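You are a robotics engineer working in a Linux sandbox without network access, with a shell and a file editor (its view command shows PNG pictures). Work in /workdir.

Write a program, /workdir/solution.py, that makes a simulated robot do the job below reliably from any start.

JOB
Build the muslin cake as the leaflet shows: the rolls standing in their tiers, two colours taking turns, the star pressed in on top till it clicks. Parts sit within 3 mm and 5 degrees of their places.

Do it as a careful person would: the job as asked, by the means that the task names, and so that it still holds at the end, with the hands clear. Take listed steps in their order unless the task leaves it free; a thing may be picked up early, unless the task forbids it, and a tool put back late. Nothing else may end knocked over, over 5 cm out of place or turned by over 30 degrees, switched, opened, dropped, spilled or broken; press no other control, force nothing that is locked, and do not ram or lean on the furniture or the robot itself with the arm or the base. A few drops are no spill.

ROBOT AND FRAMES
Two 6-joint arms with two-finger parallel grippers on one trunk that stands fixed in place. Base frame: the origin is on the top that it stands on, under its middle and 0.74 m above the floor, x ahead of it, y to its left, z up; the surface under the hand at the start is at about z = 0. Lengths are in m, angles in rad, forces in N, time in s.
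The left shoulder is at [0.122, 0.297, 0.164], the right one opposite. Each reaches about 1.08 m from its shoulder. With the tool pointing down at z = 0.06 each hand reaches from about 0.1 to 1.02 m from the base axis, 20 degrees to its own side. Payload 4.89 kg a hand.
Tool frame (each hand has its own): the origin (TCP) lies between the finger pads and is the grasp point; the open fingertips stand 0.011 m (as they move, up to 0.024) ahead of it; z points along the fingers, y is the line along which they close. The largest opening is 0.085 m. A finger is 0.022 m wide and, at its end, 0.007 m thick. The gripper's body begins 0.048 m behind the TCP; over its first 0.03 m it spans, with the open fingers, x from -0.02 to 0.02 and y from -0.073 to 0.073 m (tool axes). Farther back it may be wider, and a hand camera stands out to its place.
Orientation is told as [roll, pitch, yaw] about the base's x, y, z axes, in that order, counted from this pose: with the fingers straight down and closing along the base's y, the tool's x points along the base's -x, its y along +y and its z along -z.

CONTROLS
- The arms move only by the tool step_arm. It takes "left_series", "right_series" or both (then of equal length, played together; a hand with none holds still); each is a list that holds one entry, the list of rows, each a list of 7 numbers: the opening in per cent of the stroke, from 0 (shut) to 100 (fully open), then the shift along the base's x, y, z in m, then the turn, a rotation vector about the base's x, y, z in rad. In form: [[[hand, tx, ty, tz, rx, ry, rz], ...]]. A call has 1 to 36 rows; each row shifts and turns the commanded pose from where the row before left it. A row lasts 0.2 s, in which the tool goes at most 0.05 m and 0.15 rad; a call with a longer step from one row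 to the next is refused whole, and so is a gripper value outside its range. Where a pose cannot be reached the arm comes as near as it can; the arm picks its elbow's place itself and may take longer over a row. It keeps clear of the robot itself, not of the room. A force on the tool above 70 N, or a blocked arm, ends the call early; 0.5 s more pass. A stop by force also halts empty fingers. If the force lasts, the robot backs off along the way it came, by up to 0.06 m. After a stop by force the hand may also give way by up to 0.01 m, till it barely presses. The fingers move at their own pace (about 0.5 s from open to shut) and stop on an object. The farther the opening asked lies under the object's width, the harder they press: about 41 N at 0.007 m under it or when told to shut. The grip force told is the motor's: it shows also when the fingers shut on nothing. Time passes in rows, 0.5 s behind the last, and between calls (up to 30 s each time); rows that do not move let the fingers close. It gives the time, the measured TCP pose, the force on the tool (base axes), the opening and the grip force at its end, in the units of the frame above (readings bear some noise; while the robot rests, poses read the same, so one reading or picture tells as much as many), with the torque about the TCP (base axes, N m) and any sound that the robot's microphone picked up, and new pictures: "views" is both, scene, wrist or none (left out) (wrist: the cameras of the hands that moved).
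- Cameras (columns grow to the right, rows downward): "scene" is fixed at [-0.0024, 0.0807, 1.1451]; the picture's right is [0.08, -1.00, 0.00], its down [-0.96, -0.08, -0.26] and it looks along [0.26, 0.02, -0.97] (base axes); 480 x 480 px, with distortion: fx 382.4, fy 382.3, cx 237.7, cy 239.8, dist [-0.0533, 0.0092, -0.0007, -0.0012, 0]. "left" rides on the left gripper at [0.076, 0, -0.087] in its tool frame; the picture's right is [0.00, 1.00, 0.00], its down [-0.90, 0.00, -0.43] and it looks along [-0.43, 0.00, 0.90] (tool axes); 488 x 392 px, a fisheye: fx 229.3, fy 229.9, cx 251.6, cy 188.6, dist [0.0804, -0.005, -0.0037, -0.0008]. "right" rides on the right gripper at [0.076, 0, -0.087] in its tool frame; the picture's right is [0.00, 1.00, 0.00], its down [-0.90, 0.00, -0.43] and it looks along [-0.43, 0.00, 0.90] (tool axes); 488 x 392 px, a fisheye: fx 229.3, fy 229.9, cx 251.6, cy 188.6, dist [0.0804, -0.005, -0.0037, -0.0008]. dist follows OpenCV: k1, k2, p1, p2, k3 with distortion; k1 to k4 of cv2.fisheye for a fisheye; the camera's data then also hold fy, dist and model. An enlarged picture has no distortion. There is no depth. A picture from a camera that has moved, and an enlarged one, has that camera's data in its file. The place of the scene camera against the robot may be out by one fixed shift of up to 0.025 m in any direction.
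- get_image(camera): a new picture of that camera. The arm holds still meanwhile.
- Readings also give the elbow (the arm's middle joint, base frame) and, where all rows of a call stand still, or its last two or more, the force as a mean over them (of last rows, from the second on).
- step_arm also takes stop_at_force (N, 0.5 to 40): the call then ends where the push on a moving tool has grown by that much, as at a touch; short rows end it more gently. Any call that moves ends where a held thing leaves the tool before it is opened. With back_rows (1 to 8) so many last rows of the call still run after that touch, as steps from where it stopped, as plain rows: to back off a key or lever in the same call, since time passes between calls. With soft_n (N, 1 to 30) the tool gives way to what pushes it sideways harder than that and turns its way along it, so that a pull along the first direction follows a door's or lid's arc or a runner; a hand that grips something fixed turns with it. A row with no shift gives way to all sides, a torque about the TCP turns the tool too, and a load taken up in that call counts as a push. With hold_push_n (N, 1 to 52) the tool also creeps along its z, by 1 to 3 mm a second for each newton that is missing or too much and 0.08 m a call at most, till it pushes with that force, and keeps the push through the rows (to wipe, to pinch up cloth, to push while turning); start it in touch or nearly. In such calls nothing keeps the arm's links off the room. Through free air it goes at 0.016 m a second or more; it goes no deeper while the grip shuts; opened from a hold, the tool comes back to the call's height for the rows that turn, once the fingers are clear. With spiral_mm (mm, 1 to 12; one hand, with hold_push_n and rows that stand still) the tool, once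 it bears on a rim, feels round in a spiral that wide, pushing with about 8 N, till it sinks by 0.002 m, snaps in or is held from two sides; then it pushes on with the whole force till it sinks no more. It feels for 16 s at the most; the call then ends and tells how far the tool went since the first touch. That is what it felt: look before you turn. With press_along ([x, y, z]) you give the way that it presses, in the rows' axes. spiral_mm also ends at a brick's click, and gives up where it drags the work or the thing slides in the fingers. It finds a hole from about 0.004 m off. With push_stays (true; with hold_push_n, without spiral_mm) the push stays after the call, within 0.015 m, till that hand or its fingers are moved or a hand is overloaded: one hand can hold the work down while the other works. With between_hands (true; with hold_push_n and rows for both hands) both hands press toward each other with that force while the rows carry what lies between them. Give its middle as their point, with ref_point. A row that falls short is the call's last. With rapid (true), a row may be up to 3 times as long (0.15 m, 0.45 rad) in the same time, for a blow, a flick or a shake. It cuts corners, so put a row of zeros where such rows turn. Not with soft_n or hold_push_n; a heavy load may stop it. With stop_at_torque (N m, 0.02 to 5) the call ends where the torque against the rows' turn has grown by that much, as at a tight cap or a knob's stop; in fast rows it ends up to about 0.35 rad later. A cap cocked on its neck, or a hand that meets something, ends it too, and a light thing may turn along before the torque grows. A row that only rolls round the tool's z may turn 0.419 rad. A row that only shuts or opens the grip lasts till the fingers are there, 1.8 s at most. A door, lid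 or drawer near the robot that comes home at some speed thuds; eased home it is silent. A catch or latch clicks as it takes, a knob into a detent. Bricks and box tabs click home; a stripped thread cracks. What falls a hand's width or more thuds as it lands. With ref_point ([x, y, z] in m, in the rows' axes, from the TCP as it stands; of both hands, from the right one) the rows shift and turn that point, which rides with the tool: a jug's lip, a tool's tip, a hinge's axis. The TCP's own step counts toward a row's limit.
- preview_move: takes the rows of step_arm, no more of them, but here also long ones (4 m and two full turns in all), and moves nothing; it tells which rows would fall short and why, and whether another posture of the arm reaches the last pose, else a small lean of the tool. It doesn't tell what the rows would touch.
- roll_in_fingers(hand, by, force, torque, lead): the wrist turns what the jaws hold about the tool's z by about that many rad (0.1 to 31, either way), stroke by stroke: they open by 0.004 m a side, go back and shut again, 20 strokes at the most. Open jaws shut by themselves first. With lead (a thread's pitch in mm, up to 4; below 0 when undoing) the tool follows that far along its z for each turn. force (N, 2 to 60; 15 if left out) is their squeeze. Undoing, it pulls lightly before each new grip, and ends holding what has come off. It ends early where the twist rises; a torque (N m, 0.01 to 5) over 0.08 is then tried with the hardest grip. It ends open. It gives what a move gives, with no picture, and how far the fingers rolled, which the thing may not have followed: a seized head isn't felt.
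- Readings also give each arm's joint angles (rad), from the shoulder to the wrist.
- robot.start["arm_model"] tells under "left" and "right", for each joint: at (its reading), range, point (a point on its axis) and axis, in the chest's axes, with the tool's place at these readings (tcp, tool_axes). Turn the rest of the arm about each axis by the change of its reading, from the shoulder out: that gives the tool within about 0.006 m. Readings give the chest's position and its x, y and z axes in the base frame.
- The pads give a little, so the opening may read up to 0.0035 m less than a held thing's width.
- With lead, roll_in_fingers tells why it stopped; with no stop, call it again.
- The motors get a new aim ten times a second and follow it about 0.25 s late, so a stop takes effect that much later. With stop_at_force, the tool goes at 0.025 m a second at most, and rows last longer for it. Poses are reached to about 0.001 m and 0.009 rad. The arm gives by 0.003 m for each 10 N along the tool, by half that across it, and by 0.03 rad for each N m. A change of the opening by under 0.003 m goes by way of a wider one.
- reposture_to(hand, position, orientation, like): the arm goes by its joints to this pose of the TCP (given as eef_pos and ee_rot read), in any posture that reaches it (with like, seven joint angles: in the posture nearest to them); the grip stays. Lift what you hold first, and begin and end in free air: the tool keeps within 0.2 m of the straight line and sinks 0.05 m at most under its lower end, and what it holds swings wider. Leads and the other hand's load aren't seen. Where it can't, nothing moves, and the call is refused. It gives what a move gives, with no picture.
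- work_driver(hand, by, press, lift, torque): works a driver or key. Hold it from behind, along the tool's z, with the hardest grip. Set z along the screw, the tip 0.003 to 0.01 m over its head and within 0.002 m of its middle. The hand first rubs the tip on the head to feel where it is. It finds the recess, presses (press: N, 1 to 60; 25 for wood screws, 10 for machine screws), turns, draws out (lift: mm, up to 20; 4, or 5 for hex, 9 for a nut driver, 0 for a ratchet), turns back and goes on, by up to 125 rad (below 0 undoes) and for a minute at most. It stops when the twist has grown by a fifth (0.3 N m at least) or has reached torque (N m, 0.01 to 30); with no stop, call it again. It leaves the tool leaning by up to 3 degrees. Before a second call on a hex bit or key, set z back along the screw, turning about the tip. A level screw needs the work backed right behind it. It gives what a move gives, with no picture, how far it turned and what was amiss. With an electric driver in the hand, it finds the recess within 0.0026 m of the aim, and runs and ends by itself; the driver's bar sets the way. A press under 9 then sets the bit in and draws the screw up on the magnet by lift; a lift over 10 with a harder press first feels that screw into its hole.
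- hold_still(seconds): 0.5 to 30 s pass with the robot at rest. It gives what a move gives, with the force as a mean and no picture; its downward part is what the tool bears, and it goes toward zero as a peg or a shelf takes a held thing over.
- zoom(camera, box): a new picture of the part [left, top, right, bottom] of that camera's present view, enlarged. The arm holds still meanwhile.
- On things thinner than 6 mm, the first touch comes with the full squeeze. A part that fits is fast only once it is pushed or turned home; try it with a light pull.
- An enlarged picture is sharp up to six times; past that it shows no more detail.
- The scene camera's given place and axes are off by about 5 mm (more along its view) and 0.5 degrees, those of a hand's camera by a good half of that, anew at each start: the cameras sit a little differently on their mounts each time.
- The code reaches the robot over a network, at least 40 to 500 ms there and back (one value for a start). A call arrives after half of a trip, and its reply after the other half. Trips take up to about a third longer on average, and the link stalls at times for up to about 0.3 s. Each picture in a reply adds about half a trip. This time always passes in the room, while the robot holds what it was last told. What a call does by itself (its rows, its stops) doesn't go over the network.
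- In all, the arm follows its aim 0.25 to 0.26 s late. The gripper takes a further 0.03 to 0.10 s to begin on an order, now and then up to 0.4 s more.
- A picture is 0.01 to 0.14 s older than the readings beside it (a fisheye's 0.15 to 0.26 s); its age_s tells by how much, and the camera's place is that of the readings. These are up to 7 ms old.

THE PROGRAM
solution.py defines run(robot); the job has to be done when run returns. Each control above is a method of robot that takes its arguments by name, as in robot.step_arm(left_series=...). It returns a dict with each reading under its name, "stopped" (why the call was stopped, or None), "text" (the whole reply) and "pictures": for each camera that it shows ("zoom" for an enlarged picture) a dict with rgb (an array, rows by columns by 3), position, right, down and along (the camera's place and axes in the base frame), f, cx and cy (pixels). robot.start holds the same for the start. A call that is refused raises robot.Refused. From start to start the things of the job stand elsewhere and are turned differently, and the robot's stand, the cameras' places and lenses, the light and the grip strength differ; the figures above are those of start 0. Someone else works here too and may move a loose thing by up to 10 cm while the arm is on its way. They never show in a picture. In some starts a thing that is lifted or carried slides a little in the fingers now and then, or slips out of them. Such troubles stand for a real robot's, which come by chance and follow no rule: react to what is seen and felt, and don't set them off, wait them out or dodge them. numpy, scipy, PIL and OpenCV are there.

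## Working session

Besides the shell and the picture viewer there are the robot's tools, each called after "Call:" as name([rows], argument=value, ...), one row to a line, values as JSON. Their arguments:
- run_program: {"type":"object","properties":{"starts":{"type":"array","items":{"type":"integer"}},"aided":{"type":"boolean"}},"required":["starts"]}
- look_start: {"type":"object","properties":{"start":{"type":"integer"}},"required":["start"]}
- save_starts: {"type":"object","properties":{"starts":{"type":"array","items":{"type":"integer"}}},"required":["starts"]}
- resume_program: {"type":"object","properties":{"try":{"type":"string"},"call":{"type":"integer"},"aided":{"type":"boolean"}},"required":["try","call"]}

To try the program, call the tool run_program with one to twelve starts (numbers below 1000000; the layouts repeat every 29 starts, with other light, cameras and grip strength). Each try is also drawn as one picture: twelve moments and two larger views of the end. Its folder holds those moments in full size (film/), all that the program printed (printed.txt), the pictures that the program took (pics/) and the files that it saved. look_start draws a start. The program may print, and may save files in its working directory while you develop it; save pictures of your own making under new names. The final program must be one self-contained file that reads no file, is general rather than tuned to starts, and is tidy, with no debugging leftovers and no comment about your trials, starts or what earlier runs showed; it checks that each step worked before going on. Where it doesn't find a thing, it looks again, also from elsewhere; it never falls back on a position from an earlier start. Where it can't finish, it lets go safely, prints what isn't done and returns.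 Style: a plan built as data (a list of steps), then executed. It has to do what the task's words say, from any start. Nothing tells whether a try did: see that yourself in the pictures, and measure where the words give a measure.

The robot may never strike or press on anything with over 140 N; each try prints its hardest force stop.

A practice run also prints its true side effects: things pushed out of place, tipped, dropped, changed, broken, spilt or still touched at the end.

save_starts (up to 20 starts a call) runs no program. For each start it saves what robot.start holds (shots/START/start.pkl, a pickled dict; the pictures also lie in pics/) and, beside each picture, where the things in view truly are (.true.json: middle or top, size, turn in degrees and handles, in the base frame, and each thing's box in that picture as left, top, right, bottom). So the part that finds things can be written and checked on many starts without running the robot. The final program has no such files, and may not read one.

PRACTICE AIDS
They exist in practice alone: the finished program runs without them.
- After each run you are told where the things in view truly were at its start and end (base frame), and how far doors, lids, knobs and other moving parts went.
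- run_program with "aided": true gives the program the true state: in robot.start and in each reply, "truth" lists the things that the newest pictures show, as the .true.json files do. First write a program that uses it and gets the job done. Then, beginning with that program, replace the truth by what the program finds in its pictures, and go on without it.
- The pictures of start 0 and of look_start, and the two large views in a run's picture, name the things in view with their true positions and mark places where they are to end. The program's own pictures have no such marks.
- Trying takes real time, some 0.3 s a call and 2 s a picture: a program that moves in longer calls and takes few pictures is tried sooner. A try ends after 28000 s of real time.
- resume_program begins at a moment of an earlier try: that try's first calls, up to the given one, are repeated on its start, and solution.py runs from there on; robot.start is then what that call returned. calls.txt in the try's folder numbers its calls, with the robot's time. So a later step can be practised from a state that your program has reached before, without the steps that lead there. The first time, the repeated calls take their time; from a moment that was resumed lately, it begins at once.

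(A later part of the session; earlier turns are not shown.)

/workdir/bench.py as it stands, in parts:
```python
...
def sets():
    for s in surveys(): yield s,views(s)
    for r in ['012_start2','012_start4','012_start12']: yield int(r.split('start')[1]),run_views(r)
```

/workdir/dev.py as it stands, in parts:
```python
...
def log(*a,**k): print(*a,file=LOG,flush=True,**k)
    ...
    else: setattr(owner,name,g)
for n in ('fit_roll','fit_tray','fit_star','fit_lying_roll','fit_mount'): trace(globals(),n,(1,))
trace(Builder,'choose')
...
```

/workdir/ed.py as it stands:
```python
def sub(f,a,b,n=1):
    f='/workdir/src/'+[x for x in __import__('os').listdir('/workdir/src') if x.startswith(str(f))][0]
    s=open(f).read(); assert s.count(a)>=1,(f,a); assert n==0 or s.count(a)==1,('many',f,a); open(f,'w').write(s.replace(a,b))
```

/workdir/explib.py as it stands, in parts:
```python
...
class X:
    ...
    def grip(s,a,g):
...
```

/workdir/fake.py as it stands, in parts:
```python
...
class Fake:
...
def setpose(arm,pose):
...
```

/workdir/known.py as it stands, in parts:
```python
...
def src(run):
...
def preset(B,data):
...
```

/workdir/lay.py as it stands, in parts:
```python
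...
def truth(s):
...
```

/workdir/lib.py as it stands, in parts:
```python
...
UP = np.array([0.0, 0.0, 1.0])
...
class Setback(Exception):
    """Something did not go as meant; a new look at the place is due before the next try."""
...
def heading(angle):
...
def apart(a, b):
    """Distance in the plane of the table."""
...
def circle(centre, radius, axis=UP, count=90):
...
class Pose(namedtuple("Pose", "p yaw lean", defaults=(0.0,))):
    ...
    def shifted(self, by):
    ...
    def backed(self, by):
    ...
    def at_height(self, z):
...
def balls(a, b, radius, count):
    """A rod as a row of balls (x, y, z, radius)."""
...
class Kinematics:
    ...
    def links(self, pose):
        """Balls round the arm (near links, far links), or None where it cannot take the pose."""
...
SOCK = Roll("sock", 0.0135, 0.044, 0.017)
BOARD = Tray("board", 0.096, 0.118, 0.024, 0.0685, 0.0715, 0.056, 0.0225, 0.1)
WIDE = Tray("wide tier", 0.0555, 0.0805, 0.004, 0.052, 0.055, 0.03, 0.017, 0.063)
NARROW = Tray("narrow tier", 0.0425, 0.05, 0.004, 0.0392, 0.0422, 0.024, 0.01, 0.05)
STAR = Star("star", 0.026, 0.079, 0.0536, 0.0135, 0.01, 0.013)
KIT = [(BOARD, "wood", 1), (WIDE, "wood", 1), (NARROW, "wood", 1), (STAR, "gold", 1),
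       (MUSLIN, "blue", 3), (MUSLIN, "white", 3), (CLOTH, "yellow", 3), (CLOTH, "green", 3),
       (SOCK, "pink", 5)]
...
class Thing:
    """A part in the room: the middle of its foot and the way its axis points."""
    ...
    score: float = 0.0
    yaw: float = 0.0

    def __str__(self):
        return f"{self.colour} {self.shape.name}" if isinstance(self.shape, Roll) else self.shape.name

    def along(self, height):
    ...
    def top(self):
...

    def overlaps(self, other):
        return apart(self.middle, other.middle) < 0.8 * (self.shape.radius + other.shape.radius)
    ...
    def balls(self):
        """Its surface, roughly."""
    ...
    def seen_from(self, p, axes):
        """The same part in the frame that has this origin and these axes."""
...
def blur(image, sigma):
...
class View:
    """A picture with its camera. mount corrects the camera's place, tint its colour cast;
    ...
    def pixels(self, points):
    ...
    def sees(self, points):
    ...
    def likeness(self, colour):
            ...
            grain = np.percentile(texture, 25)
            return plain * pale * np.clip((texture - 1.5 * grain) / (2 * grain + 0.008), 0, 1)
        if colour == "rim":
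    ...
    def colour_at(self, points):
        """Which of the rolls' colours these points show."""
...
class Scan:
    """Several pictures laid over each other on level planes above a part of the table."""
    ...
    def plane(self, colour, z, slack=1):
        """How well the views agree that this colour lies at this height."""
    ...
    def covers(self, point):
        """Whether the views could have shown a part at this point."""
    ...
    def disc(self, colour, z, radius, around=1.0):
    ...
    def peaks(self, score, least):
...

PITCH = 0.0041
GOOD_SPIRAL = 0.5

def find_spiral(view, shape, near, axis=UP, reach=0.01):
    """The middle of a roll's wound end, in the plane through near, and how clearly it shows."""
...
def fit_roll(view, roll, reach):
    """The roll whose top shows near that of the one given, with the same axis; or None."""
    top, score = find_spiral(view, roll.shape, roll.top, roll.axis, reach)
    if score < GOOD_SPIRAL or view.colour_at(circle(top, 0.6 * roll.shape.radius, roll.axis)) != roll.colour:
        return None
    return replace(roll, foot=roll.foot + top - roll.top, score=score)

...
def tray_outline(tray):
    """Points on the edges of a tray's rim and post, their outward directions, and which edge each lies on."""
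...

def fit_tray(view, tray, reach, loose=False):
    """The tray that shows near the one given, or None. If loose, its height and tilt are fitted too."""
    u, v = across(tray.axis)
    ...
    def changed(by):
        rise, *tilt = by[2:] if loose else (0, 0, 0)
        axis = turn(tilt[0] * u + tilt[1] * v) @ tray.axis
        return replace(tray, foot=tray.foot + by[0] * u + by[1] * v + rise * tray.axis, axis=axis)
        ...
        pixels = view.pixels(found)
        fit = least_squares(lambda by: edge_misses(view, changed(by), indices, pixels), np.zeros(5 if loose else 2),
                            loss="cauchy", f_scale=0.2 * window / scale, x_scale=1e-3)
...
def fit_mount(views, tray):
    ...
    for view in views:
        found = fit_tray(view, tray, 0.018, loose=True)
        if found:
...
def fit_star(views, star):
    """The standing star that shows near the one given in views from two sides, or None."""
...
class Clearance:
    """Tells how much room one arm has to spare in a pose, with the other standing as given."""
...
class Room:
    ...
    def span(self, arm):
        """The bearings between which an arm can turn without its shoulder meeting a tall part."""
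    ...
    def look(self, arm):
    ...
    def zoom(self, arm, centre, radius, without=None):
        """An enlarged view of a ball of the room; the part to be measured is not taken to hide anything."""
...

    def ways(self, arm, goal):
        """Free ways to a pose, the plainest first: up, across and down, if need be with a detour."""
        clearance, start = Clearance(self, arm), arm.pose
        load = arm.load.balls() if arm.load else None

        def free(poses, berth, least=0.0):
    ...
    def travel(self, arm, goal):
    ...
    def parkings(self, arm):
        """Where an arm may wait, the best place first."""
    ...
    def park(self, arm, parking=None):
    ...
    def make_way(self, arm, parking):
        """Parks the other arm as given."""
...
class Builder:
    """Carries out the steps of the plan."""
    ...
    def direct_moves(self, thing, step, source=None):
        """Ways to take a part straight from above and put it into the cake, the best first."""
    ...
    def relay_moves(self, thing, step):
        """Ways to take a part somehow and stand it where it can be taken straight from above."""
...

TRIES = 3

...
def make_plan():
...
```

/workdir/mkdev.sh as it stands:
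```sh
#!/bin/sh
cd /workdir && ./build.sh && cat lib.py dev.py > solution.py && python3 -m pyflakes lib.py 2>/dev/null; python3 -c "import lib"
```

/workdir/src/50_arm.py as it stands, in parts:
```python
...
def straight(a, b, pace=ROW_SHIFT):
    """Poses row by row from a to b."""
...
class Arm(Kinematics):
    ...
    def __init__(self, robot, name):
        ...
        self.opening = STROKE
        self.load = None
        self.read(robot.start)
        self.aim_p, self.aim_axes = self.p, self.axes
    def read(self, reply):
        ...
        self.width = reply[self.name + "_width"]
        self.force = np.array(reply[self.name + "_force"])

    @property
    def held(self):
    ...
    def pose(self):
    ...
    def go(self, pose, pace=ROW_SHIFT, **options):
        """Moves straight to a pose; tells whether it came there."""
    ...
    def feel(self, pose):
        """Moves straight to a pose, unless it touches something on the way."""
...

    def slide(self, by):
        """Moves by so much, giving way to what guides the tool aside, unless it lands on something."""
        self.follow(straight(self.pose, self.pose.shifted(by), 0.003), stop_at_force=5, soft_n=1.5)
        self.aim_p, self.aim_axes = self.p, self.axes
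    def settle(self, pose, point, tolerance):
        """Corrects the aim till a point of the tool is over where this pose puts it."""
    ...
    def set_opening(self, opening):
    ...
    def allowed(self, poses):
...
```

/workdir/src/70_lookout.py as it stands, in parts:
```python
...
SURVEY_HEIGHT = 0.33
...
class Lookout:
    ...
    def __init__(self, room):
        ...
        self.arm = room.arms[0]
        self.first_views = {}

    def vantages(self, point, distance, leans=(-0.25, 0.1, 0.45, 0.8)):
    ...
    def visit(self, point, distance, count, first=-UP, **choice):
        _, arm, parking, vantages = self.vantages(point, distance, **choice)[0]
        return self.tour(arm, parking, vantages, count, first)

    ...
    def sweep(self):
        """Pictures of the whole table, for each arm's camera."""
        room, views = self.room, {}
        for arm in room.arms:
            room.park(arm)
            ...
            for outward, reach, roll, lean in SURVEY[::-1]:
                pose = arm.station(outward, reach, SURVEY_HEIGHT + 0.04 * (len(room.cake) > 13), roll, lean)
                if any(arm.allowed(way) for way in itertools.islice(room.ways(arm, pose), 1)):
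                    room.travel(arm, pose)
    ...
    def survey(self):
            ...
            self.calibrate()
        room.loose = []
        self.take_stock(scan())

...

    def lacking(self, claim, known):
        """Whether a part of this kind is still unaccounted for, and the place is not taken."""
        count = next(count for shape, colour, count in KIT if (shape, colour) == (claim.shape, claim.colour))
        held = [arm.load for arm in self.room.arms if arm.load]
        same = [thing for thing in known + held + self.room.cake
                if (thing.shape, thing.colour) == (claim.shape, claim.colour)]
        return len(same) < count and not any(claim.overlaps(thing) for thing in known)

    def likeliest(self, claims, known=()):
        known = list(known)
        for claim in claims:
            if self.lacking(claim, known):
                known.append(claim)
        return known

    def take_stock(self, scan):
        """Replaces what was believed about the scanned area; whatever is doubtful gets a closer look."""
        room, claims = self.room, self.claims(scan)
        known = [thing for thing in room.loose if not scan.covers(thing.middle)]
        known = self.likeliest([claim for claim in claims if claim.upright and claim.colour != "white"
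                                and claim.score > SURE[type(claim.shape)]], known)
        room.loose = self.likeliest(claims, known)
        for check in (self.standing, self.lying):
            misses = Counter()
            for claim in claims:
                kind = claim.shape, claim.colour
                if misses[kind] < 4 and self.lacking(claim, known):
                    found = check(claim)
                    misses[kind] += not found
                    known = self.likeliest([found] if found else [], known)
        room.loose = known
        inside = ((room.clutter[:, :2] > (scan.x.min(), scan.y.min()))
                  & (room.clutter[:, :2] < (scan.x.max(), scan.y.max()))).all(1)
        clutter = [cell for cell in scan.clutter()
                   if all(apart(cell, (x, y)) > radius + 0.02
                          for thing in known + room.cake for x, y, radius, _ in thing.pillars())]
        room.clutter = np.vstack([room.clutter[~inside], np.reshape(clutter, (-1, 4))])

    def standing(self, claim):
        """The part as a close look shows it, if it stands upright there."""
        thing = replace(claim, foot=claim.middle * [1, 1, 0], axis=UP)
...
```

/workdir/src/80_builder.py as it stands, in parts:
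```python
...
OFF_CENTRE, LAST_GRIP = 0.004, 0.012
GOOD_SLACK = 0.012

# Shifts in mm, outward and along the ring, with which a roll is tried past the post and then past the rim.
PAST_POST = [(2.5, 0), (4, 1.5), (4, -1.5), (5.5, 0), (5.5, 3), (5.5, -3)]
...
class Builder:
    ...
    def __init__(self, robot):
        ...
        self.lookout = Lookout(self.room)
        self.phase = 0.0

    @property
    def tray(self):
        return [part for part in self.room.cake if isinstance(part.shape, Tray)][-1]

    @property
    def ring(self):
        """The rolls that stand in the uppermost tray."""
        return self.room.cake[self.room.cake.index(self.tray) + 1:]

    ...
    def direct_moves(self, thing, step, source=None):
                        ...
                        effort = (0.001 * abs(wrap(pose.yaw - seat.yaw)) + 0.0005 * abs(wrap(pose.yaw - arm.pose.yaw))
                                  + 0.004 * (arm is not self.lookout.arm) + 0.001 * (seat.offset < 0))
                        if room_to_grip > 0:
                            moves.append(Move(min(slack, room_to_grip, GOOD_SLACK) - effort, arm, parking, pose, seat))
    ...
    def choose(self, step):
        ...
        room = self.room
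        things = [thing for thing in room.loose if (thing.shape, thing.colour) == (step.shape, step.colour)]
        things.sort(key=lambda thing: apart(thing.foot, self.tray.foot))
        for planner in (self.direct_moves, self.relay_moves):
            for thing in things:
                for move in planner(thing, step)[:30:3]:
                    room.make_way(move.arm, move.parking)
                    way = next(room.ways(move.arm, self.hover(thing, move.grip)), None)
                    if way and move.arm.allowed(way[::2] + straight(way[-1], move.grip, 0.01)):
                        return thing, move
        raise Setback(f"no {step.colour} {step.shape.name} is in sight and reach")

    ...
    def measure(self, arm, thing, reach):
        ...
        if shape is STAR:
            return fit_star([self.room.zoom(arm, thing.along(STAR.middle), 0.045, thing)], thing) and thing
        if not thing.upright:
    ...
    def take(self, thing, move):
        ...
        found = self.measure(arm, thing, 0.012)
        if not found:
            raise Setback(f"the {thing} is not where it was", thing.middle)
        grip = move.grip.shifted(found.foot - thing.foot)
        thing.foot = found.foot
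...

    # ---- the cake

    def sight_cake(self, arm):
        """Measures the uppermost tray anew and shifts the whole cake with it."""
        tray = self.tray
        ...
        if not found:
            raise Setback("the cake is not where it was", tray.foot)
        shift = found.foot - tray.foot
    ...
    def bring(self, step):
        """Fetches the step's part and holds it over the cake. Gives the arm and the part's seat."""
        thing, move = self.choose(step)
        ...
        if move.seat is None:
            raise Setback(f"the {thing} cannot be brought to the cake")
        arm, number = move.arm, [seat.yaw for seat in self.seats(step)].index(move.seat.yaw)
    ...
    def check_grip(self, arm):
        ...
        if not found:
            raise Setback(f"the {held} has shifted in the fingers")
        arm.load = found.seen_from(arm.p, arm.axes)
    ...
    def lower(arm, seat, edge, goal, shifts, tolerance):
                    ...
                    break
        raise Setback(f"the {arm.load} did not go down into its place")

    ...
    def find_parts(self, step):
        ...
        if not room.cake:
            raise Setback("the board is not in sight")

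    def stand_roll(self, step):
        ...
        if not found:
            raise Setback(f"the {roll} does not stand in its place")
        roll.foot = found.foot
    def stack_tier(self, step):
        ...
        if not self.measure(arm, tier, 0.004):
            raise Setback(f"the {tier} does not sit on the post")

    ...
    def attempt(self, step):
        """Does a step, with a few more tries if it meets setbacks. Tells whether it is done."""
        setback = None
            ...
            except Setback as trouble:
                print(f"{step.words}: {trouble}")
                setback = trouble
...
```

```bash
cd /workdir && grep -n "fit_mount\|fit_tray" runs/012_start12/log.txt | head -12 | cut -c1-200; grep -B12 -m1 "fit_tray" runs/012_start12/log.txt | grep mv | cut -c1-100;  grep "fit_tray <board\|fit_tray <wide" runs/014_start12/log.txt | sed 's/.*-> //' | cut -c1-140;  grep -A1 "pic .* zoom" runs/014_start12/log.txt | grep -B1 "fit_tray <board\|fit_tray <wide" | grep pic | awk '{printf "%s ",$3}'
```

```text
77:  fit_tray <board [422.5, -65.0, 0.0] ax[0.0, 0.0] s0.92> -> <board [425.3, -66.4, -4.1] ax[-0.4, 0.3] s0.99> 0.2s
78:  fit_tray <board [422.5, -65.0, 0.0] ax[0.0, 0.0] s0.92> -> <board [420.5, -66.7, -4.4] ax[-0.0, -0.3] s0.96> 0.2s
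79:  fit_tray <board [422.5, -65.0, 0.0] ax[0.0, 0.0] s0.92> -> <board [420.1, -62.7, -2.6] ax[0.1, -0.2] s1.00> 0.2s
80:  fit_tray <board [422.5, -65.0, 0.0] ax[0.0, 0.0] s0.92> -> <board [426.1, -63.3, -3.1] ax[-0.4, -0.2] s0.99> 0.2s
81:  fit_tray <board [422.5, -65.0, 0.0] ax[0.0, 0.0] s0.92> -> <board [422.1, -63.4, -4.0] ax[-0.6, -0.1] s1.00> 0.3s
82:  fit_mount <board [422.5, -65.0, 0.0] ax[0.0, 0.0] s0.92> -> ([1.4, 0.0, -4.2, -7.4, 4.0, -0.7], 0.27514064721125014) 1.5s
95:  fit_tray <board [422.5, -65.0, 0.0] ax[0.0, 0.0] s0.92> -> <board [419.8, -65.2, 4.0] ax[0.1, -0.2] s0.99> 0.2s
96:  fit_tray <board [422.5, -65.0, 0.0] ax[0.0, 0.0] s0.92> -> <board [425.4, -67.9, 4.1] ax[-0.4, 0.3] s0.99> 0.2s
97:  fit_tray <board [422.5, -65.0, 0.0] ax[0.0, 0.0] s0.92> -> <board [425.4, -63.2, 3.2] ax[-0.2, 0.2] s1.00> 0.2s
98:  fit_tray <board [422.5, -65.0, 0.0] ax[0.0, 0.0] s0.92> -> <board [420.1, -62.6, 2.9] ax[-0.3, -0.2] s1.00> 0.2s
99:  fit_tray <board [422.5, -65.0, 0.0] ax[0.0, 0.0] s0.92> -> <board [424.7, -63.1, 3.7] ax[-0.5, -0.2] s1.00> 0.2s
100:  fit_mount <board [422.5, -65.0, 0.0] ax[0.0, 0.0] s0.92> -> ([2.0, -2.0, 3.7, -3.6, 1.9, 6.1], 0.44003146067571836) 1.4s
    mv 114 r 34 P([181.4, -843.8, 420.0],-1.60,0.00) err [0.6, 0.3, -0.4] [-2, 2, 1] F [0.8, -0.5, -
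    mv 117 l 34 P([422.5, -34.2, 193.2],1.57,0.10) err [-3.5, 0.8, -1.6] [-1, -3, 6] F [0.0, -0.3, 0
    mv 121 l 26 P([422.5, -41.4, 194.5],-1.57,-0.25) err [1.6, 1.1, 1.1] [-1, -2, -7] F [-0.1, -0.5,
    mv 125 l 14 P([422.5, -187.3, 137.3],4.71,0.80) err [1.6, 1.1, -1.8] [5, 2, -6] F [-0.5, -0.1, 1
    mv 130 l 41 P([300.2, -65.0, 137.3],-3.14,0.80) err [2.1, 1.7, 1.3] [8, -5, -2] F [-0.1, 0.7, 0.
    mv 134 l 14 P([446.1, -65.0, 194.5],-3.14,-0.25) err [2.6, 1.0, -0.4] [-2, -2, -8] F [0.1, 0.0, 
<board [422.8, -65.3, 0.0] ax[0.0, 0.0] s1.00> 0.2s T[0.8, 1.7, 0.0] cam[1.5, 1.1] tilt 0 yaw 96.0
<board [422.4, -65.3, 0.0] ax[0.0, 0.0] s1.00> 0.5s T[0.4, 1.7, 0.0] cam[1.7, -0.3] tilt 0 yaw 96.0
<board [422.4, -65.6, 0.0] ax[0.0, 0.0] s1.00> 0.1s T[0.4, 1.4, 0.0] cam[1.4, -0.3] tilt 0 yaw 96.0
<board [422.8, -65.5, 0.0] ax[0.0, 0.0] s1.00> 0.1s T[0.8, 1.5, 0.0] cam[-0.1, 1.7] tilt 0 yaw 96.0
<board [424.7, -68.3, 0.0] ax[0.0, 0.0] s0.99> 0.1s T[-0.3, 0.7, 0.0] cam[-0.1, -0.8] tilt 0 yaw 96.0
<board [424.7, -68.9, 0.0] ax[0.0, 0.0] s1.00> 0.1s T[-0.3, 0.1, 0.0] cam[-0.1, -0.3] tilt 0 yaw 96.0
<board [424.3, -68.0, 0.0] ax[0.0, 0.0] s0.99> 0.1s T[-0.7, 1.0, 0.0] cam[1.2, 0.1] tilt 0 yaw 96.0
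<wide tier [587.9, 292.2, 0.0] ax[0.0, 0.0] s1.00> 0.1s T[-0.1, 0.2, 0.3] cam[0.2, 0.1] tilt 0 yaw -61.0
<board [423.5, -66.7, 0.0] ax[0.0, 0.0] s1.00> 0.1s T[0.5, 1.3, 0.0] cam[1.3, -0.5] tilt 0 yaw 96.0
<wide tier [422.3, 15.0, 151.0] ax[-0.1, -1.1] s0.94> 0.2s T[0.2, 0.2, -0.8] cam[0.2, -0.2] tilt 0 yaw -61.0
<wide tier [423.0, -67.3, 100.0] ax[0.0, 0.0] s0.99> 0.1s T[0.0, 0.7, -0.7] cam[0.7, -0.0] tilt 0 yaw -61.0
<wide tier [423.3, -67.0, 100.0] ax[0.0, 0.0] s0.97> 0.1s T[0.3, 1.0, -0.7] cam[0.8, 0.7] tilt 0 yaw -61.0
<wide tier [423.2, -66.9, 100.0] ax[0.0, 0.0] s0.96> 0.1s T[0.2, 1.1, -0.7] cam[1.1, -0.1] tilt 0 yaw -61.0
<wide tier [423.5, -67.2, 100.0] ax[0.0, 0.0] s0.99> 0.1s T[0.5, 0.8, -0.7] cam[-0.0, 1.0] tilt 0 yaw -61.0
<wide tier [423.6, -68.1, 100.0] ax[0.0, 0.0] s0.95> 0.1s T[-0.4, 0.9, -0.7] cam[-0.0, -1.0] tilt 0 yaw -61.0
<wide tier [424.1, -68.3, 100.0] ax[0.0, 0.0] s0.97> 0.1s T[0.1, 0.7, -0.7] cam[-0.7, 0.1] tilt 0 yaw -61.0
<wide tier [424.2, -68.1, 100.0] ax[0.0, 0.0] s0.98> 0.1s T[0.2, 0.9, -0.7] cam[-0.7, 0.6] tilt 0 yaw -61.0
<wide tier [424.0, -67.8, 100.0] ax[0.0, 0.0] s0.99> 0.1s T[0.0, 1.2, -0.7] cam[-0.9, 0.9] tilt 0 yaw -61.0
left left right left left left left left left left left left left left left right right right 
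```

```bash
cd /workdir
cat > t_white.py <<'E'
from bench import *
old=View.likeness
def lk(self,colour):
    angle,strength=self.chroma
    if colour=='bright':
        if not hasattr(self,'b'):
            plain = np.clip(2.5 - cv2.dilate(blur(strength, 1), np.ones((2, 2))) / 0.1, 0, 1)
            grey=self.rgb.mean(2).astype(np.uint8); ground=np.log(cv2.medianBlur(grey,61)+8.)
            self.b=plain*np.clip((cv2.dilate(self.light,np.ones((2,2)))-ground)/.12,0,1)
        return self.b
    if isinstance(colour,tuple): return np.clip(colour[0]*lk(self,'bright')+colour[1]*old(self,'white'),0,1)
    return old(self,colour)
View.likeness=lk
for s,V in sets():
    sc=Scan(V,(-.12,-.8),(.7,1.15)); TT=truth(s); T=[y['centre'] for y in TT if 'muslin' in y['name']]; busy=sc.plane('clutter',.01)
    blue=[p for _,p in sc.peaks(sc.disc('blue',.075,.02),.4)]; W=[t for t in T if all(apart(t,b)>.02 for b in blue)]
    print(s,end=' ')
    for c in((.7,.7),(.55,.85),(.45,.75)):
        S=sc.disc(c,.075,.02); P=[]
        for at,p in sc.peaks(S,.1):
            d=np.hypot(sc.x-p[0],sc.y-p[1])-.022; P.append((S[at]-.7*max(busy[(d>.01)&(d<.035)].mean()-.15,0),p))
        tp=[max([v for v,p in P if apart(p,w)<.012] or [0]) for w in W]; fp=sorted([v for v,p in P if all(apart(p,w['centre'])>.02+w['size'][0]/2 for w in TT)])[::-1]
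        print('|',' '.join('%.2f'%v for v in sorted(tp)),'/',' '.join('%.2f'%v for v in fp[:2]),'rank',sum(v>min(tp) for v in fp),end=' ')
    print(flush=True)
E
time python3 t_white.py
```

```text
0 | 0.52 0.62 0.70 / 0.38 0.35 rank 0 | 0.49 0.59 0.67 / 0.38 0.37 rank 0 | 0.49 0.57 0.64 / 0.38 0.36 rank 0 
1 | 0.47 0.60 0.61 / 0.40 0.37 rank 0 | 0.49 0.57 0.61 / 0.40 0.38 rank 0 | 0.46 0.59 0.62 / 0.39 0.37 rank 0 
8 | 0.48 0.53 0.60 / 0.38 0.37 rank 0 | 0.47 0.49 0.53 / 0.39 0.35 rank 0 | 0.52 0.54 0.59 / 0.38 0.33 rank 0 
10 | 0.40 0.64 0.65 / 0.35 0.34 rank 0 | 0.37 0.58 0.62 / 0.35 0.35 rank 0 | 0.41 0.62 0.65 / 0.35 0.35 rank 0 
12 | 0.56 0.60 0.61 / 0.36 0.34 rank 0 | 0.50 0.58 0.60 / 0.38 0.34 rank 0 | 0.48 0.54 0.59 / 0.38 0.32 rank 0 
14 | 0.55 0.62 0.67 / 0.33 0.33 rank 0 | 0.53 0.59 0.62 / 0.36 0.33 rank 0 | 0.55 0.63 0.64 / 0.33 0.32 rank 0 
16 | 0.57 0.65 0.69 / 0.40 0.34 rank 0 | 0.54 0.60 0.67 / 0.42 0.36 rank 0 | 0.58 0.65 0.69 / 0.40 0.33 rank 0 
18 | 0.27 0.40 0.51 / 0.38 0.34 rank 10 | 0.34 0.41 0.53 / 0.40 0.36 rank 2 | 0.28 0.42 0.48 / 0.40 0.36 rank 7 
19 | 0.55 0.56 0.67 / 0.38 0.36 rank 0 | 0.50 0.54 0.63 / 0.39 0.37 rank 0 | 0.50 0.52 0.61 / 0.38 0.34 rank 0 
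2 | 0.53 0.68 0.69 / 0.41 0.32 rank 0 | 0.49 0.64 0.67 / 0.43 0.32 rank 0 | 0.53 0.66 0.69 / 0.41 0.30 rank 0 
4 | 0.59 0.61 0.65 / 0.43 0.37 rank 0 | 0.56 0.56 0.66 / 0.42 0.38 rank 0 | 0.60 0.61 0.68 / 0.41 0.38 rank 0 
12 | 0.46 0.56 0.62 / 0.36 0.31 rank 0 | 0.40 0.49 0.60 / 0.37 0.34 rank 0 | 0.37 0.47 0.62 / 0.37 0.29 rank 0 
real	1m57.719s
user	1m8.088s
sys	0m32.154s
```

```bash
cd /workdir && python3 - <<'E'
from ed import sub
# parts
sub(15,'0.056, 0.0225, 0.1)','0.056, 0.0225, 0.1005)')
sub(15,'0.0805, 0.004, 0.052, 0.055, 0.03, 0.017, 0.063)','0.0805, 0.0042, 0.052, 0.055, 0.03, 0.017, 0.0635)')
sub(15,'''    yaw: float = 0.0

    def __str__''','''    yaw: float = 0.0
    sure: bool = False

    def __str__''')
sub(15,'''    def overlaps(self, other):''','''    @property
    def kind(self):
        return self.shape, self.colour

    def moved(self, by):
        return replace(self, foot=self.foot + by)

    def overlaps(self, other):''')
# view
sub(20,'''            return plain * pale * np.clip((texture - 1.5 * grain) / (2 * grain + 0.008), 0, 1)''',
'''            wound = pale * np.clip((texture - 1.5 * grain) / (2 * grain + 0.008), 0, 1)
            ground = np.log(cv2.medianBlur(self.rgb.mean(2).astype(np.uint8), 61) + 8.0)
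            bright = np.clip((cv2.dilate(self.light, np.ones((2, 2))) - ground) / 0.12, 0, 1)
            return plain * np.minimum(0.85 * wound + 0.55 * bright, 1)''')
# fits
sub(40,'PITCH = 0.0041\n','PITCH, GROOVE = 0.0041, 0.0011\n')
sub(40,'''    top, score = find_spiral(view, roll.shape, roll.top, roll.axis, reach)
    if score < GOOD_SPIRAL or view.colour_at(circle(top, 0.6 * roll.shape.radius, roll.axis)) != roll.colour:
        return None
    return replace(roll, foot=roll.foot + top - roll.top, score=score)''','''    near = roll.along(roll.shape.height - GROOVE)
    found, score = find_spiral(view, roll.shape, near, roll.axis, reach)
    if score < GOOD_SPIRAL or view.colour_at(circle(found, 0.6 * roll.shape.radius, roll.axis)) != roll.colour:
        return None
    return replace(roll, foot=roll.foot + found - near, score=score)


def fit_shifted_roll(view, roll, shifts):
    """The roll that shows where the one given would after sliding along its axis by about one of these shifts."""
    fits = [fit_roll(view, roll.moved(shift * roll.axis), 0.005) for shift in shifts]
    found = max(filter(None, fits), key=lambda fit: fit.score, default=None)
    if found:
        ray = found.top - view.centre
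        slant = ray / (ray @ roll.axis) - roll.axis
        shift = (found.top - roll.top) @ roll.axis - (found.top - roll.top) @ slant / (slant @ slant)
        return fit_roll(view, roll.moved(np.sign(shift) * max(abs(shift) - 0.0008, 0) * roll.axis), 0.005)
    return None''')
sub(40,'''def fit_tray(view, tray, reach, loose=False):
    """The tray that shows near the one given, or None. If loose, its height and tilt are fitted too."""''','''def fit_tray(view, tray, reach, freedoms=2):
    """The tray that shows near the one given, or None. A third freedom is its height, two more its tilt."""''')
sub(40,'''        rise, *tilt = by[2:] if loose else (0, 0, 0)
''','''        rise, *tilt = np.pad(by, (0, 5 - freedoms))[2:]
''')
sub(40,'np.zeros(5 if loose else 2)','np.zeros(freedoms)')
sub(40,'fit_tray(view, tray, 0.018, loose=True)','fit_tray(view, tray, 0.018, freedoms=5)')
# arm
sub(50,'''        self.load = None
        self.read''','''        self.load, self.heard = None, ""
        self.read''')
sub(50,'''        self.force = np.array(reply[self.name + "_force"])
''','''        self.force = np.array(reply[self.name + "_force"])
        self.heard += str(reply.get("heard", ""))
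''')
sub(50,'''    def slide(self, by):''','''    def slide(self, by, force):''')
sub(50,'stop_at_force=5, soft_n=1.5','stop_at_force=force, soft_n=1.5')
# room
sub(60,'''    def ways(self, arm, goal):
        """Free ways to a pose, the plainest first: up, across and down, if need be with a detour."""
        clearance, start = Clearance(self, arm), arm.pose
        load = arm.load.balls() if arm.load else None
''','''    def ways(self, arm, goal, start=None, load=None, without=None):
        """Free ways to a pose, the plainest first: up, across and down, if need be with a detour."""
        clearance, start, load = Clearance(self, arm, without=without), start or arm.pose, load or arm.load
        load = load.balls() if load else None
''')
# lookout
sub(70,'''        self.first_views = {}
''','''        self.first_views, self.refuted, self.sweeps = {}, [], 0
''')
sub(70,'''        _, arm, parking, vantages = self.vantages(point, distance, **choice)[0]
        return''','''        for farther in (1.0, 1.35, 1.8):
            _, arm, parking, vantages = self.vantages(point, farther * distance, **choice)[0]
            if len(vantages) >= 2 * count:
                break
        return''')
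sub(70,'''        """Pictures of the whole table, for each arm's camera."""
        room, views = self.room, {}
''','''        """Pictures of the whole table, for each arm's camera; each time from other places."""
        room, views = self.room, {}
        change, self.sweeps = (0.0, 1.0, -0.8)[self.sweeps % 3], self.sweeps + 1
''')
sub(70,'''                pose = arm.station(outward, reach, SURVEY_HEIGHT + 0.04 * (len(room.cake) > 13), roll, lean)
''','''                pose = arm.station(outward + 0.2 * change, reach + 0.04 * change,
                                   SURVEY_HEIGHT + 0.04 * (len(room.cake) > 13), roll, lean)
''')
sub(70,'''        room.loose = []
        self.take_stock(scan())''','''        self.take_stock(scan())''')
s=open('src/70_lookout.py').read()
a=s.index('    def lacking'); b=s.index('        inside = ((room.clutter')
s=s[:a]+'''    def lacking(self, claim, known):
        """Whether a part of this kind is still unaccounted for, and the place is not taken."""
        count = next(count for *kind, count in KIT if tuple(kind) == claim.kind)
        held = [arm.load for arm in self.room.arms if arm.load]
        same = [thing for thing in known + held + self.room.cake if thing.kind == claim.kind]
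        return len(same) < count and not any(claim.overlaps(thing) for thing in known)

    def likeliest(self, claims, known=()):
        known = list(known)
        for claim in claims:
            if self.lacking(claim, known):
                known.append(claim)
        return known

    def take_stock(self, scan):
        """Replaces what was believed about the scanned area; whatever is doubtful gets a closer look."""
        room, claims = self.room, self.claims(scan)

        def matches(a, b):
            return a.kind == b.kind and a.upright == b.upright and apart(a.middle, b.middle) < 0.008

        def promise(claim):
            remote = min([apart(claim.middle, thing.middle) for thing in known + room.cake], default=0.0)
            return claim.score - 0.5 * max(remote - 0.2, 0) - 0.15 * any(matches(claim, old) for old in self.refuted)

        believed = [thing for thing in room.loose if thing.sure]
        known = [thing for thing in believed
                 if not scan.covers(thing.middle) or any(matches(claim, thing) for claim in claims)]
        known = self.likeliest([claim for claim in claims if claim.upright and claim.colour != "white"
                                and claim.score > SURE[type(claim.shape)]], known)
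        claims = sorted(claims + [thing for thing in believed if thing not in known], key=promise, reverse=True)
        room.loose = self.likeliest(claims, known)
        for check, patience in ((self.standing, 6), (self.lying, 3)):
            misses = Counter()
            for claim in claims:
                if misses[claim.kind] < patience and self.lacking(claim, known):
                    found = check(claim)
                    known = self.likeliest([found] if found else [], known)
                    if not found:
                        misses[claim.kind] += 1
                        self.refuted.append(claim)
        room.loose = [replace(thing, sure=True) for thing in known]
'''+s[b:]
open('src/70_lookout.py','w').write(s)
E
cat > /tmp/tail.py <<'E'
    # ---- the cake

    def shift_cake(self, found):
        shift = found.foot - self.tray.foot
        for part in self.room.cake:
            part.foot = part.foot + shift

    def sight_cake(self, arm):
        """Measures the uppermost tray anew and shifts the whole cake with it."""
        tray = self.tray
        view = self.room.zoom(arm, tray.along(tray.shape.post_top), tray.shape.rim_out + 0.008, tray)
        found = fit_tray(view, tray, 0.008)
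        if not found:
            raise Setback("the cake is not where it was", tray.foot)
        self.shift_cake(found)

    def find_cake(self):
        """Looks for the uppermost tray in a wide circle round where it was."""
        tray = self.tray
        for arm in self.lookout.visit(tray.top, 0.33, 3, leans=(0.1, 0.3)):
            view = View(self.room.zoom(arm, tray.top, 0.12 + tray.shape.rim_out).picture, arm.mount, arm.tint)
            shifts = itertools.product(*[np.linspace(-0.09, 0.09, 7)] * 2, [0])
            fits = (fit_tray(view, tray.moved(shift), 0.016) for shift in sorted(shifts, key=np.linalg.norm))
            found = next((fit for fit in fits if fit and fit.score > 0.6), None)
            if found:
                self.shift_cake(found)
                return

    def bring(self, step):
        """Fetches the step's part and holds it over the cake. Gives the arm and the part's seat."""
        if not any(arm.load for arm in self.room.arms):
            thing, move = self.choose(step)
            if move.seat is None:
                self.take(thing, move)
                self.set_down(move.arm, step)
                thing, move = self.choose(step)
            if move.seat is None:
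                raise Setback(f"the {thing} cannot be brought to the cake")
            self.move = move
            self.take(thing, move)
        arm, number = self.move.arm, [seat.yaw for seat in self.seats(step)].index(self.move.seat.yaw)
        self.room.travel(arm, self.approach(arm.load, self.seats(step)[number])[0])
        self.sight_cake(arm)
        self.check_grip(arm)
        return arm, self.seats(step)[number]

    def check_grip(self, arm):
        """Measures how the part sits in the fingers; it may have slid down in them."""
        held, shape = arm.held, arm.load.shape
        if isinstance(shape, Roll):
            view = self.room.zoom(arm, held.along(shape.height - 0.005), shape.radius + 0.012, arm.load)
            found = fit_shifted_roll(view, held, SLIDES)
        elif isinstance(shape, Tray):
            view = self.room.zoom(arm, held.along(shape.rim_top - 0.005), shape.rim_out + 0.01, arm.load)
            fits = [fit_tray(view, held.moved(slide * held.axis), 0.004, freedoms=3) for slide in SLIDES]
            found = max(filter(None, fits), key=lambda fit: fit.score, default=None)
        else:
            return
        if not found:
            raise Setback(f"the {held} has shifted in the fingers")
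        arm.load = found.seen_from(arm.p, arm.axes)

    @staticmethod
    def lowerings(arm, seat, edge, goal, shifts, tolerance, force=5):
        """Lowers the part in the hand past an edge towards a goal, both told as heights over its seat, and gives
        the height reached. Each further time it is lifted first and tried a little to the side."""
        final = upright_pose(arm.load, seat.foot, seat.yaw)

        def height():
            return arm.held.foot[2] - seat.foot[2]

        for number, shift in enumerate(shifts):
            above = final.shifted(shift + (max(edge, height() * (number > 0)) + 0.003) * UP)
            if above.p[2] > arm.p[2] + 0.002:
                arm.go(arm.pose.at_height(above.p[2]), 0.005)
            if arm.feel(above):
                arm.settle(above, arm.load.foot, tolerance)
            before = np.inf
            while goal + 0.003 < height() < min(before, edge) - 0.002 or before == np.inf:
                before = height()
                arm.slide((goal - before) * UP, force)
            yield height()

    def lower(self, arm, seat, edge, goal, shifts, tolerance, enough):
        if not any(height < enough for height in self.lowerings(arm, seat, edge, goal, shifts, tolerance)):
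            raise Setback(f"the {arm.load} did not go down into its place")

    # ---- the steps

    def check_feet(self, step):
        self.lookout.check_feet()

    def find_parts(self, step):
        room = self.room
        self.lookout.survey()
        room.cake = [thing for thing in room.loose if thing.shape is BOARD]
        room.loose = [thing for thing in room.loose if thing.shape is not BOARD]
        if not room.cake:
            raise Setback("the board is not in sight")

    def stand_roll(self, step):
        arm, seat = self.bring(step)
        tray, last = step.tier.tray, step.index == step.tier.count - 1
        angle, foot = self.slot(step.tier, step.index)
        out, onward = heading(angle), heading(angle + np.pi / 2)
        tops, rim = (self.tray.along(z)[2] - seat.foot[2] for z in (tray.post_top + 0.003, tray.rim_top))
        aside = 0.0015 * onward * (step.index > 0 and not last)
        shifts = [aside + (a * out + b * onward) / 1000 for a, b in PAST_POST]
        self.lower(arm, seat, tops, rim + 0.005, shifts, 0.001, rim + 0.01)
        shifts = [a * out / 1000 for a in PAST_RIM]
        self.lower(arm, seat, rim, -0.002 * (not last), shifts, 0.0006, max(rim - 0.008, 0.003))
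        roll = replace(self.release(arm), foot=foot, axis=UP)
        self.room.cake.append(roll)
        found = self.measure(arm, roll, 0.006)
        if not found:
            raise Setback(f"the {roll} does not stand in its place")
        roll.foot = found.foot

    def stack_tier(self, step):
        arm, seat = self.bring(step)
        below = self.tray.shape
        self.lower(arm, seat, below.height - below.post_top, -0.002, search_pattern(0.0015), 0.0005, 0.004)
        tier = replace(self.release(arm), foot=seat.foot, axis=UP)
        self.room.cake.append(tier)
        if not self.measure(arm, tier, 0.004):
            raise Setback(f"the {tier} does not sit on the post")

    def press_star(self, step):
        arm, seat = self.bring(step)
        arm.heard = ""

        def clicked():
            return "snap" in arm.heard or "click" in arm.heard

        heights = self.lowerings(arm, seat, STAR.peg, -0.005, search_pattern(0.001), 0.0005, force=10)
        if not any(clicked() or height < STAR.peg / 2 for height in heights):
            raise Setback("the star did not go into the post")
        for force in (15, 22, 30):
            if not clicked():
                arm.slide(-0.012 * UP, force)
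        if not clicked():
            raise Setback("the star did not click")
        star = replace(self.release(arm), foot=seat.foot, axis=UP, yaw=seat.yaw)
        self.room.cake.append(star)
        if not self.measure(arm, star, 0.004):
            raise Setback("the star does not stand on the post")

    def clear_hands(self, step):
        for arm in self.room.arms:
            self.room.park(arm)

    # ---- setbacks

    def recover(self, step, setback):
        """Gets the hands free of whatever they met and finds out how things stand now."""
        room, counted = self.room, self.counted
        for arm in room.arms:
            if arm.p[2] < 0.3:
                if not arm.load:
                    arm.set_opening(max(arm.opening, arm.width + LET_GO))
                arm.feel(arm.pose.backed(0.06))
            if arm.load and (setback.place is not None or self.tries > 1):
                self.set_down(arm)
        if setback.place is not None:
            if room.cake and apart(setback.place, self.tray.foot) < 0.15:
                self.find_cake()
            self.lookout.look_round(setback.place)
        parts = room.loose + [arm.load for arm in room.arms if arm.load]
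        if step.shape and (len(parts) < counted or all(part.kind != (step.shape, step.colour) for part in parts)):
            self.lookout.survey()

    def attempt(self, step):
        """Does a step, with a few more tries if it meets setbacks. Tells whether it is done."""
        setback, self.counted = None, len(self.room.loose)
        for self.tries in range(TRIES):
            try:
                if setback:
                    self.recover(step, setback)
                step.action(self, step)
                return True
            except Setback as trouble:
                print(f"{step.words}: {trouble}")
                setback = trouble
        return False
E
python3 - <<'E'
import sys; sys.path.insert(0,'/workdir')
from ed import sub
s=open('/workdir/src/80_builder.py').read()
s=s[:s.index('    # ---- the cake')]+open('/tmp/tail.py').read()
open('/workdir/src/80_builder.py','w').write(s)
sub(80,'''GOOD_SLACK = 0.012
''','''GOOD_SLACK = 0.012
SLIDES = (0.0, -0.005, -0.01, -0.015)
''')
sub(80,'''        self.phase = 0.0
''','''        self.phase = 0.0
        self.move, self.tries, self.counted = None, 0, 0
''')
sub(80,'''        things = [thing for thing in room.loose if (thing.shape, thing.colour) == (step.shape, step.colour)]
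        things.sort(key=lambda thing: apart(thing.foot, self.tray.foot))
        for planner in (self.direct_moves, self.relay_moves):
            for thing in things:
                for move in planner(thing, step)[:30:3]:
                    room.make_way(move.arm, move.parking)
                    way = next(room.ways(move.arm, self.hover(thing, move.grip)), None)
                    if way and move.arm.allowed(way[::2] + straight(way[-1], move.grip, 0.01)):
                        return thing, move
''','''        things = [thing for thing in room.loose if thing.kind == (step.shape, step.colour)]
        things.sort(key=lambda thing: apart(thing.foot, self.tray.foot))
        for planner in (self.direct_moves, self.relay_moves):
            for thing in things:
                for move in planner(thing, step)[:30:3]:
                    room.make_way(move.arm, move.parking)
                    hover, load = self.hover(thing, move.grip), thing.seen_from(move.grip.p, move.grip.axes)
                    if move.seat and not any(room.ways(move.arm, self.approach(load, move.seat)[0], hover, load, thing)):
                        continue
                    way = next(room.ways(move.arm, hover), None)
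                    if way and move.arm.allowed(way[::2] + straight(way[-1], move.grip, 0.01)):
                        return thing, move
''')
sub(80,'''                                  + 0.004 * (arm is not self.lookout.arm) + 0.001 * (seat.offset < 0))''','''                                  + 0.004 * (arm is not self.lookout.arm) + 0.001 * (seat.offset < 0)
                                  + 0.008 * (arm.links(pose.shifted(0.2 * UP)) is None))''')
sub(80,'''            return fit_star([self.room.zoom(arm, thing.along(STAR.middle), 0.045, thing)], thing) and thing''','''            found = fit_star([self.room.zoom(arm, thing.along(STAR.middle), 0.045, thing)], thing)
            return thing if found and apart(found.foot, thing.foot) < 0.004 else None''')
sub(80,'''        if not found:
            raise Setback(f"the {thing} is not where it was", thing.middle)''','''        if not found:
            thing.sure = False
            raise Setback(f"the {thing} is not where it was", thing.middle)''')
sub(90,'TRIES = 3','TRIES = 5')
E
cd /workdir; sed -i "s/for n in ('fit_roll',/for n in ('fit_shifted_roll','fit_roll',/" dev.py; sed -i 's/1.)))$/1.,sure=True))/; s/UP,1.))/UP,1.,sure=True))/' known.py; grep -n "sure" known.py; ./mkdev.sh
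```

```text
17:        (R.cake if shape is BOARD else R.loose).append(Thing(shape,colour,np.array(p)/1000,UP,1.,sure=True))
```

```bash
cd /workdir && cat > t_star2.py <<'E'
from fake import *
import known,time
exec(known.PRE)
B=Builder(Fake(2)); R=B.room; preset(B,eval(known.src('012_start2')))
star=Thing(STAR,'gold',np.array([.195,.397,0]),UP,sure=True); R.loose.append(star)
for a in R.arms: setpose(a,R.parkings(a)[0]); print(a.name,R.span(a),a.pose)
for d in (.22,.3,.4):
    print(d,[(c[1].name,len(c[3])) for c in B.lookout.vantages(star.along(STAR.middle),d,leans=(-.25,.1))],[(c[1].name,len(c[3])) for c in B.lookout.vantages(star.along(STAR.middle),d,leans=(-.6,-.25,.1,.45))])
R.loose=[star]; b=R.cake[0]; R.cake+=[Thing(WIDE,'wood',b.along(.1),UP),Thing(NARROW,'wood',b.along(.164),UP)]
step=make_plan()[-2]
for yaw in np.arange(0,3.14,.3):
    star.yaw=yaw; D=B.direct_moves(star,step); M=B.relay_moves(star,step)
    print('%.1f'%yaw,[(m.arm.name,round(m.merit*1e3,1)) for m in D[:1]],[(m.arm.name,round(m.merit*1e3,1),m.grip.lean) for m in M[:2]])
E
python3 t_star2.py; python3 - <<'E'
import sys; sys.path.insert(0,'/workdir')
import os; os.chdir('/workdir')
import vw
from lib import *
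import lib
for run,calls in (('014_start12',None),):
    for d in vw.load(run):
        if d['call'] in (18,53,278,703,877):
            name,col,foot,axis=d['load']; sh=[s for s,_,_ in KIT if s.name==name][0]
            v=View(d['pic'],d['mount'],d['tint'],d['robot']); t=Thing(sh,col,d['p']+d['axes']@foot,d['axes']@axis)
            if isinstance(sh,Roll): f=fit_shifted_roll(v,t,SLIDES)
            else: f=max(filter(None,[fit_tray(v,t.moved(s*t.axis),.004,3) for s in SLIDES]),key=lambda f:f.score)
            x=min(d['truth'],key=lambda x:np.linalg.norm(x['centre']-t.middle))
            print(name,np.round((f.foot-t.foot)*1e3,1),np.round((f.middle-x['centre'])*1e3,1),f.score)
E
```

```text
left [np.float64(-3.172377771935868), np.float64(1.1076222280641266)] Pose(p=array([0.38887371, 0.71349511, 0.42      ]), yaw=np.float64(1.0376222280641263), lean=np.float64(0.0))
right [np.float64(-3.169999999999993), np.float64(3.1799999999999944)] Pose(p=array([ 0.18167906, -0.84383365,  0.42      ]), yaw=np.float64(-1.5999999999999996), lean=np.float64(0.0))
0.22 [('left', 0), ('right', 0)] [('left', 10), ('right', 0)]
0.3 [('left', 7), ('right', 0)] [('left', 19), ('right', 0)]
0.4 [('left', 6), ('right', 0)] [('left', 20), ('right', 5)]
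0.0 [] [('left', 14.0, -0.5), ('left', 11.6, -0.7)]
0.3 [] [('left', np.float64(13.3), -0.5), ('left', 11.6, -0.7)]
0.6 [] [('left', 8.0, 1.0)]
0.9 [] [('left', np.float64(-8.7), 1.0), ('left', np.float64(-8.7), 1.0)]
1.2 [] []
1.5 [] [('left', 8.0, 1.0)]
1.8 [] [('left', 11.6, -0.7), ('left', 11.0, 0.75)]
2.1 [] [('left', 11.6, -0.7), ('left', 11.0, 0.75)]
2.4 [] [('left', 14.0, -0.5), ('left', np.float64(13.9), 0.5)]
2.7 [] [('left', 14.0, -0.5), ('left', 11.6, -0.7)]
3.0 [] [('left', 14.0, -0.5), ('left', 11.6, -0.7)]
muslin [-0.9  0.3 -1.4] [-0.5  0.2  0.9] 0.8144045
muslin [-0.2 -0.5 -5.4] [-0.3 -0.5  0.7] 0.81717485
muslin [ 0.1 -0.3 -0. ] [0.7 0.  0.4] 0.8043478Traceback (most recent call last):
  File "<stdin>", line 12, in <module>
ValueError: max() iterable argument is empty
```

```bash
cd /workdir && cat > t_tier.py <<'E'
import vw
from lib import *
ims=[]
for run in ('014_start12','014_start2','014_start4'):
    for d in vw.load(run):
        if d['load'] and 'tier' in d['load'][0]:
            name,col,foot,axis=d['load']; sh=[s for s,_,_ in KIT if s.name==name][0]
            v=View(d['pic'],d['mount'],d['tint'],d['robot']); t=Thing(sh,col,d['p']+d['axes']@foot,d['axes']@axis)
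            u=v.pixels(t.along(.03))
            if np.abs(u-244).max()>60: continue
            x=min(d['truth'],key=lambda x:np.linalg.norm(x['centre']-t.middle))
            print(d['call'],name,'model',np.round((t.middle-x['centre'])@d['axes']*1e3,1))
            for fr in (2,3,5):
                print('   ',fr,[f and (np.round((f.middle-x['centre'])@d['axes']*1e3,1).tolist(),round(float(f.score),2)) for f in [fit_tray(v,t.moved(s*t.axis),.004,fr) for s in SLIDES[:3]]])
            im=v.rgb[:,:,::-1].copy(); P=tray_outline(t)[0]
            for p,s in zip(v.pixels(P),v.sees(P)): cv2.circle(im,tuple(p.round().astype(int).tolist()),1,(0,0,255) if s else (255,0,0),-1)
            ims.append(im)
cv2.imwrite('pics/a.png',np.hstack(ims[:3]))
E
python3 t_tier.py
```

```text
703 wide tier model [-0.4  0.4  0.1]
    2 [None, None, None]
    3 [None, None, None]
    5 [([-0.2, -0.2, 0.8], 0.93), ([-0.2, -0.2, 0.8], 0.93), None]
877 narrow tier model [ 0.8 -0.2 -0.6]
    2 [([1.9, 0.6, -0.6], 0.63), ([-1.8, -1.0, 4.4], 0.52), None]
    3 [([-0.2, 0.1, 1.1], 0.75), ([-0.2, 0.1, 1.1], 0.74), None]
    5 [([-0.4, 0.1, 1.3], 0.81), ([-0.4, 0.1, 1.3], 0.81), ([-0.4, 0.1, 1.3], 0.77)]
170 wide tier model [-0.3 -0.4  0.1]
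    2 [([0.3, 0.5, 0.1], 0.86), None, None]
    3 [([0.3, 0.5, 0.2], 0.87), ([0.3, 0.5, 0.3], 0.87), None]
    5 [([0.4, 0.5, 0.3], 0.89), ([0.4, 0.6, 0.3], 0.88), None]
337 narrow tier model [ 1.7  0.1 -0.5]
    2 [([2.3, 0.2, -0.5], 0.7), ([-0.8, 1.1, 4.5], 0.52), None]
    3 [([0.7, 0.2, 0.9], 0.85), ([0.7, 0.2, 1.0], 0.85), ([0.7, 0.2, 0.9], 0.83)]
    5 [([0.4, 0.3, 1.2], 0.85), ([0.4, 0.3, 1.2], 0.84), ([0.2, 0.1, 5.0], 0.51)]
18 wide tier model [-0.5  0.1  0.5]
    2 [None, None, None]
    3 [None, None, None]
    5 [([0.1, -0.1, 0.6], 0.85), ([0.1, -0.0, 0.6], 0.85), ([-1.0, -0.2, 6.5], 0.58)]
37 narrow tier model [ 0.6 -0.7  0.6]
    2 [([0.0, -0.3, 0.6], 0.81), ([-1.3, -0.2, 5.6], 0.55), None]
    3 [None, None, None]
    5 [([-0.6, -0.3, 2.1], 0.94), ([-0.6, -0.3, 2.1], 0.94), ([-0.7, -0.3, 2.1], 0.94)]
```

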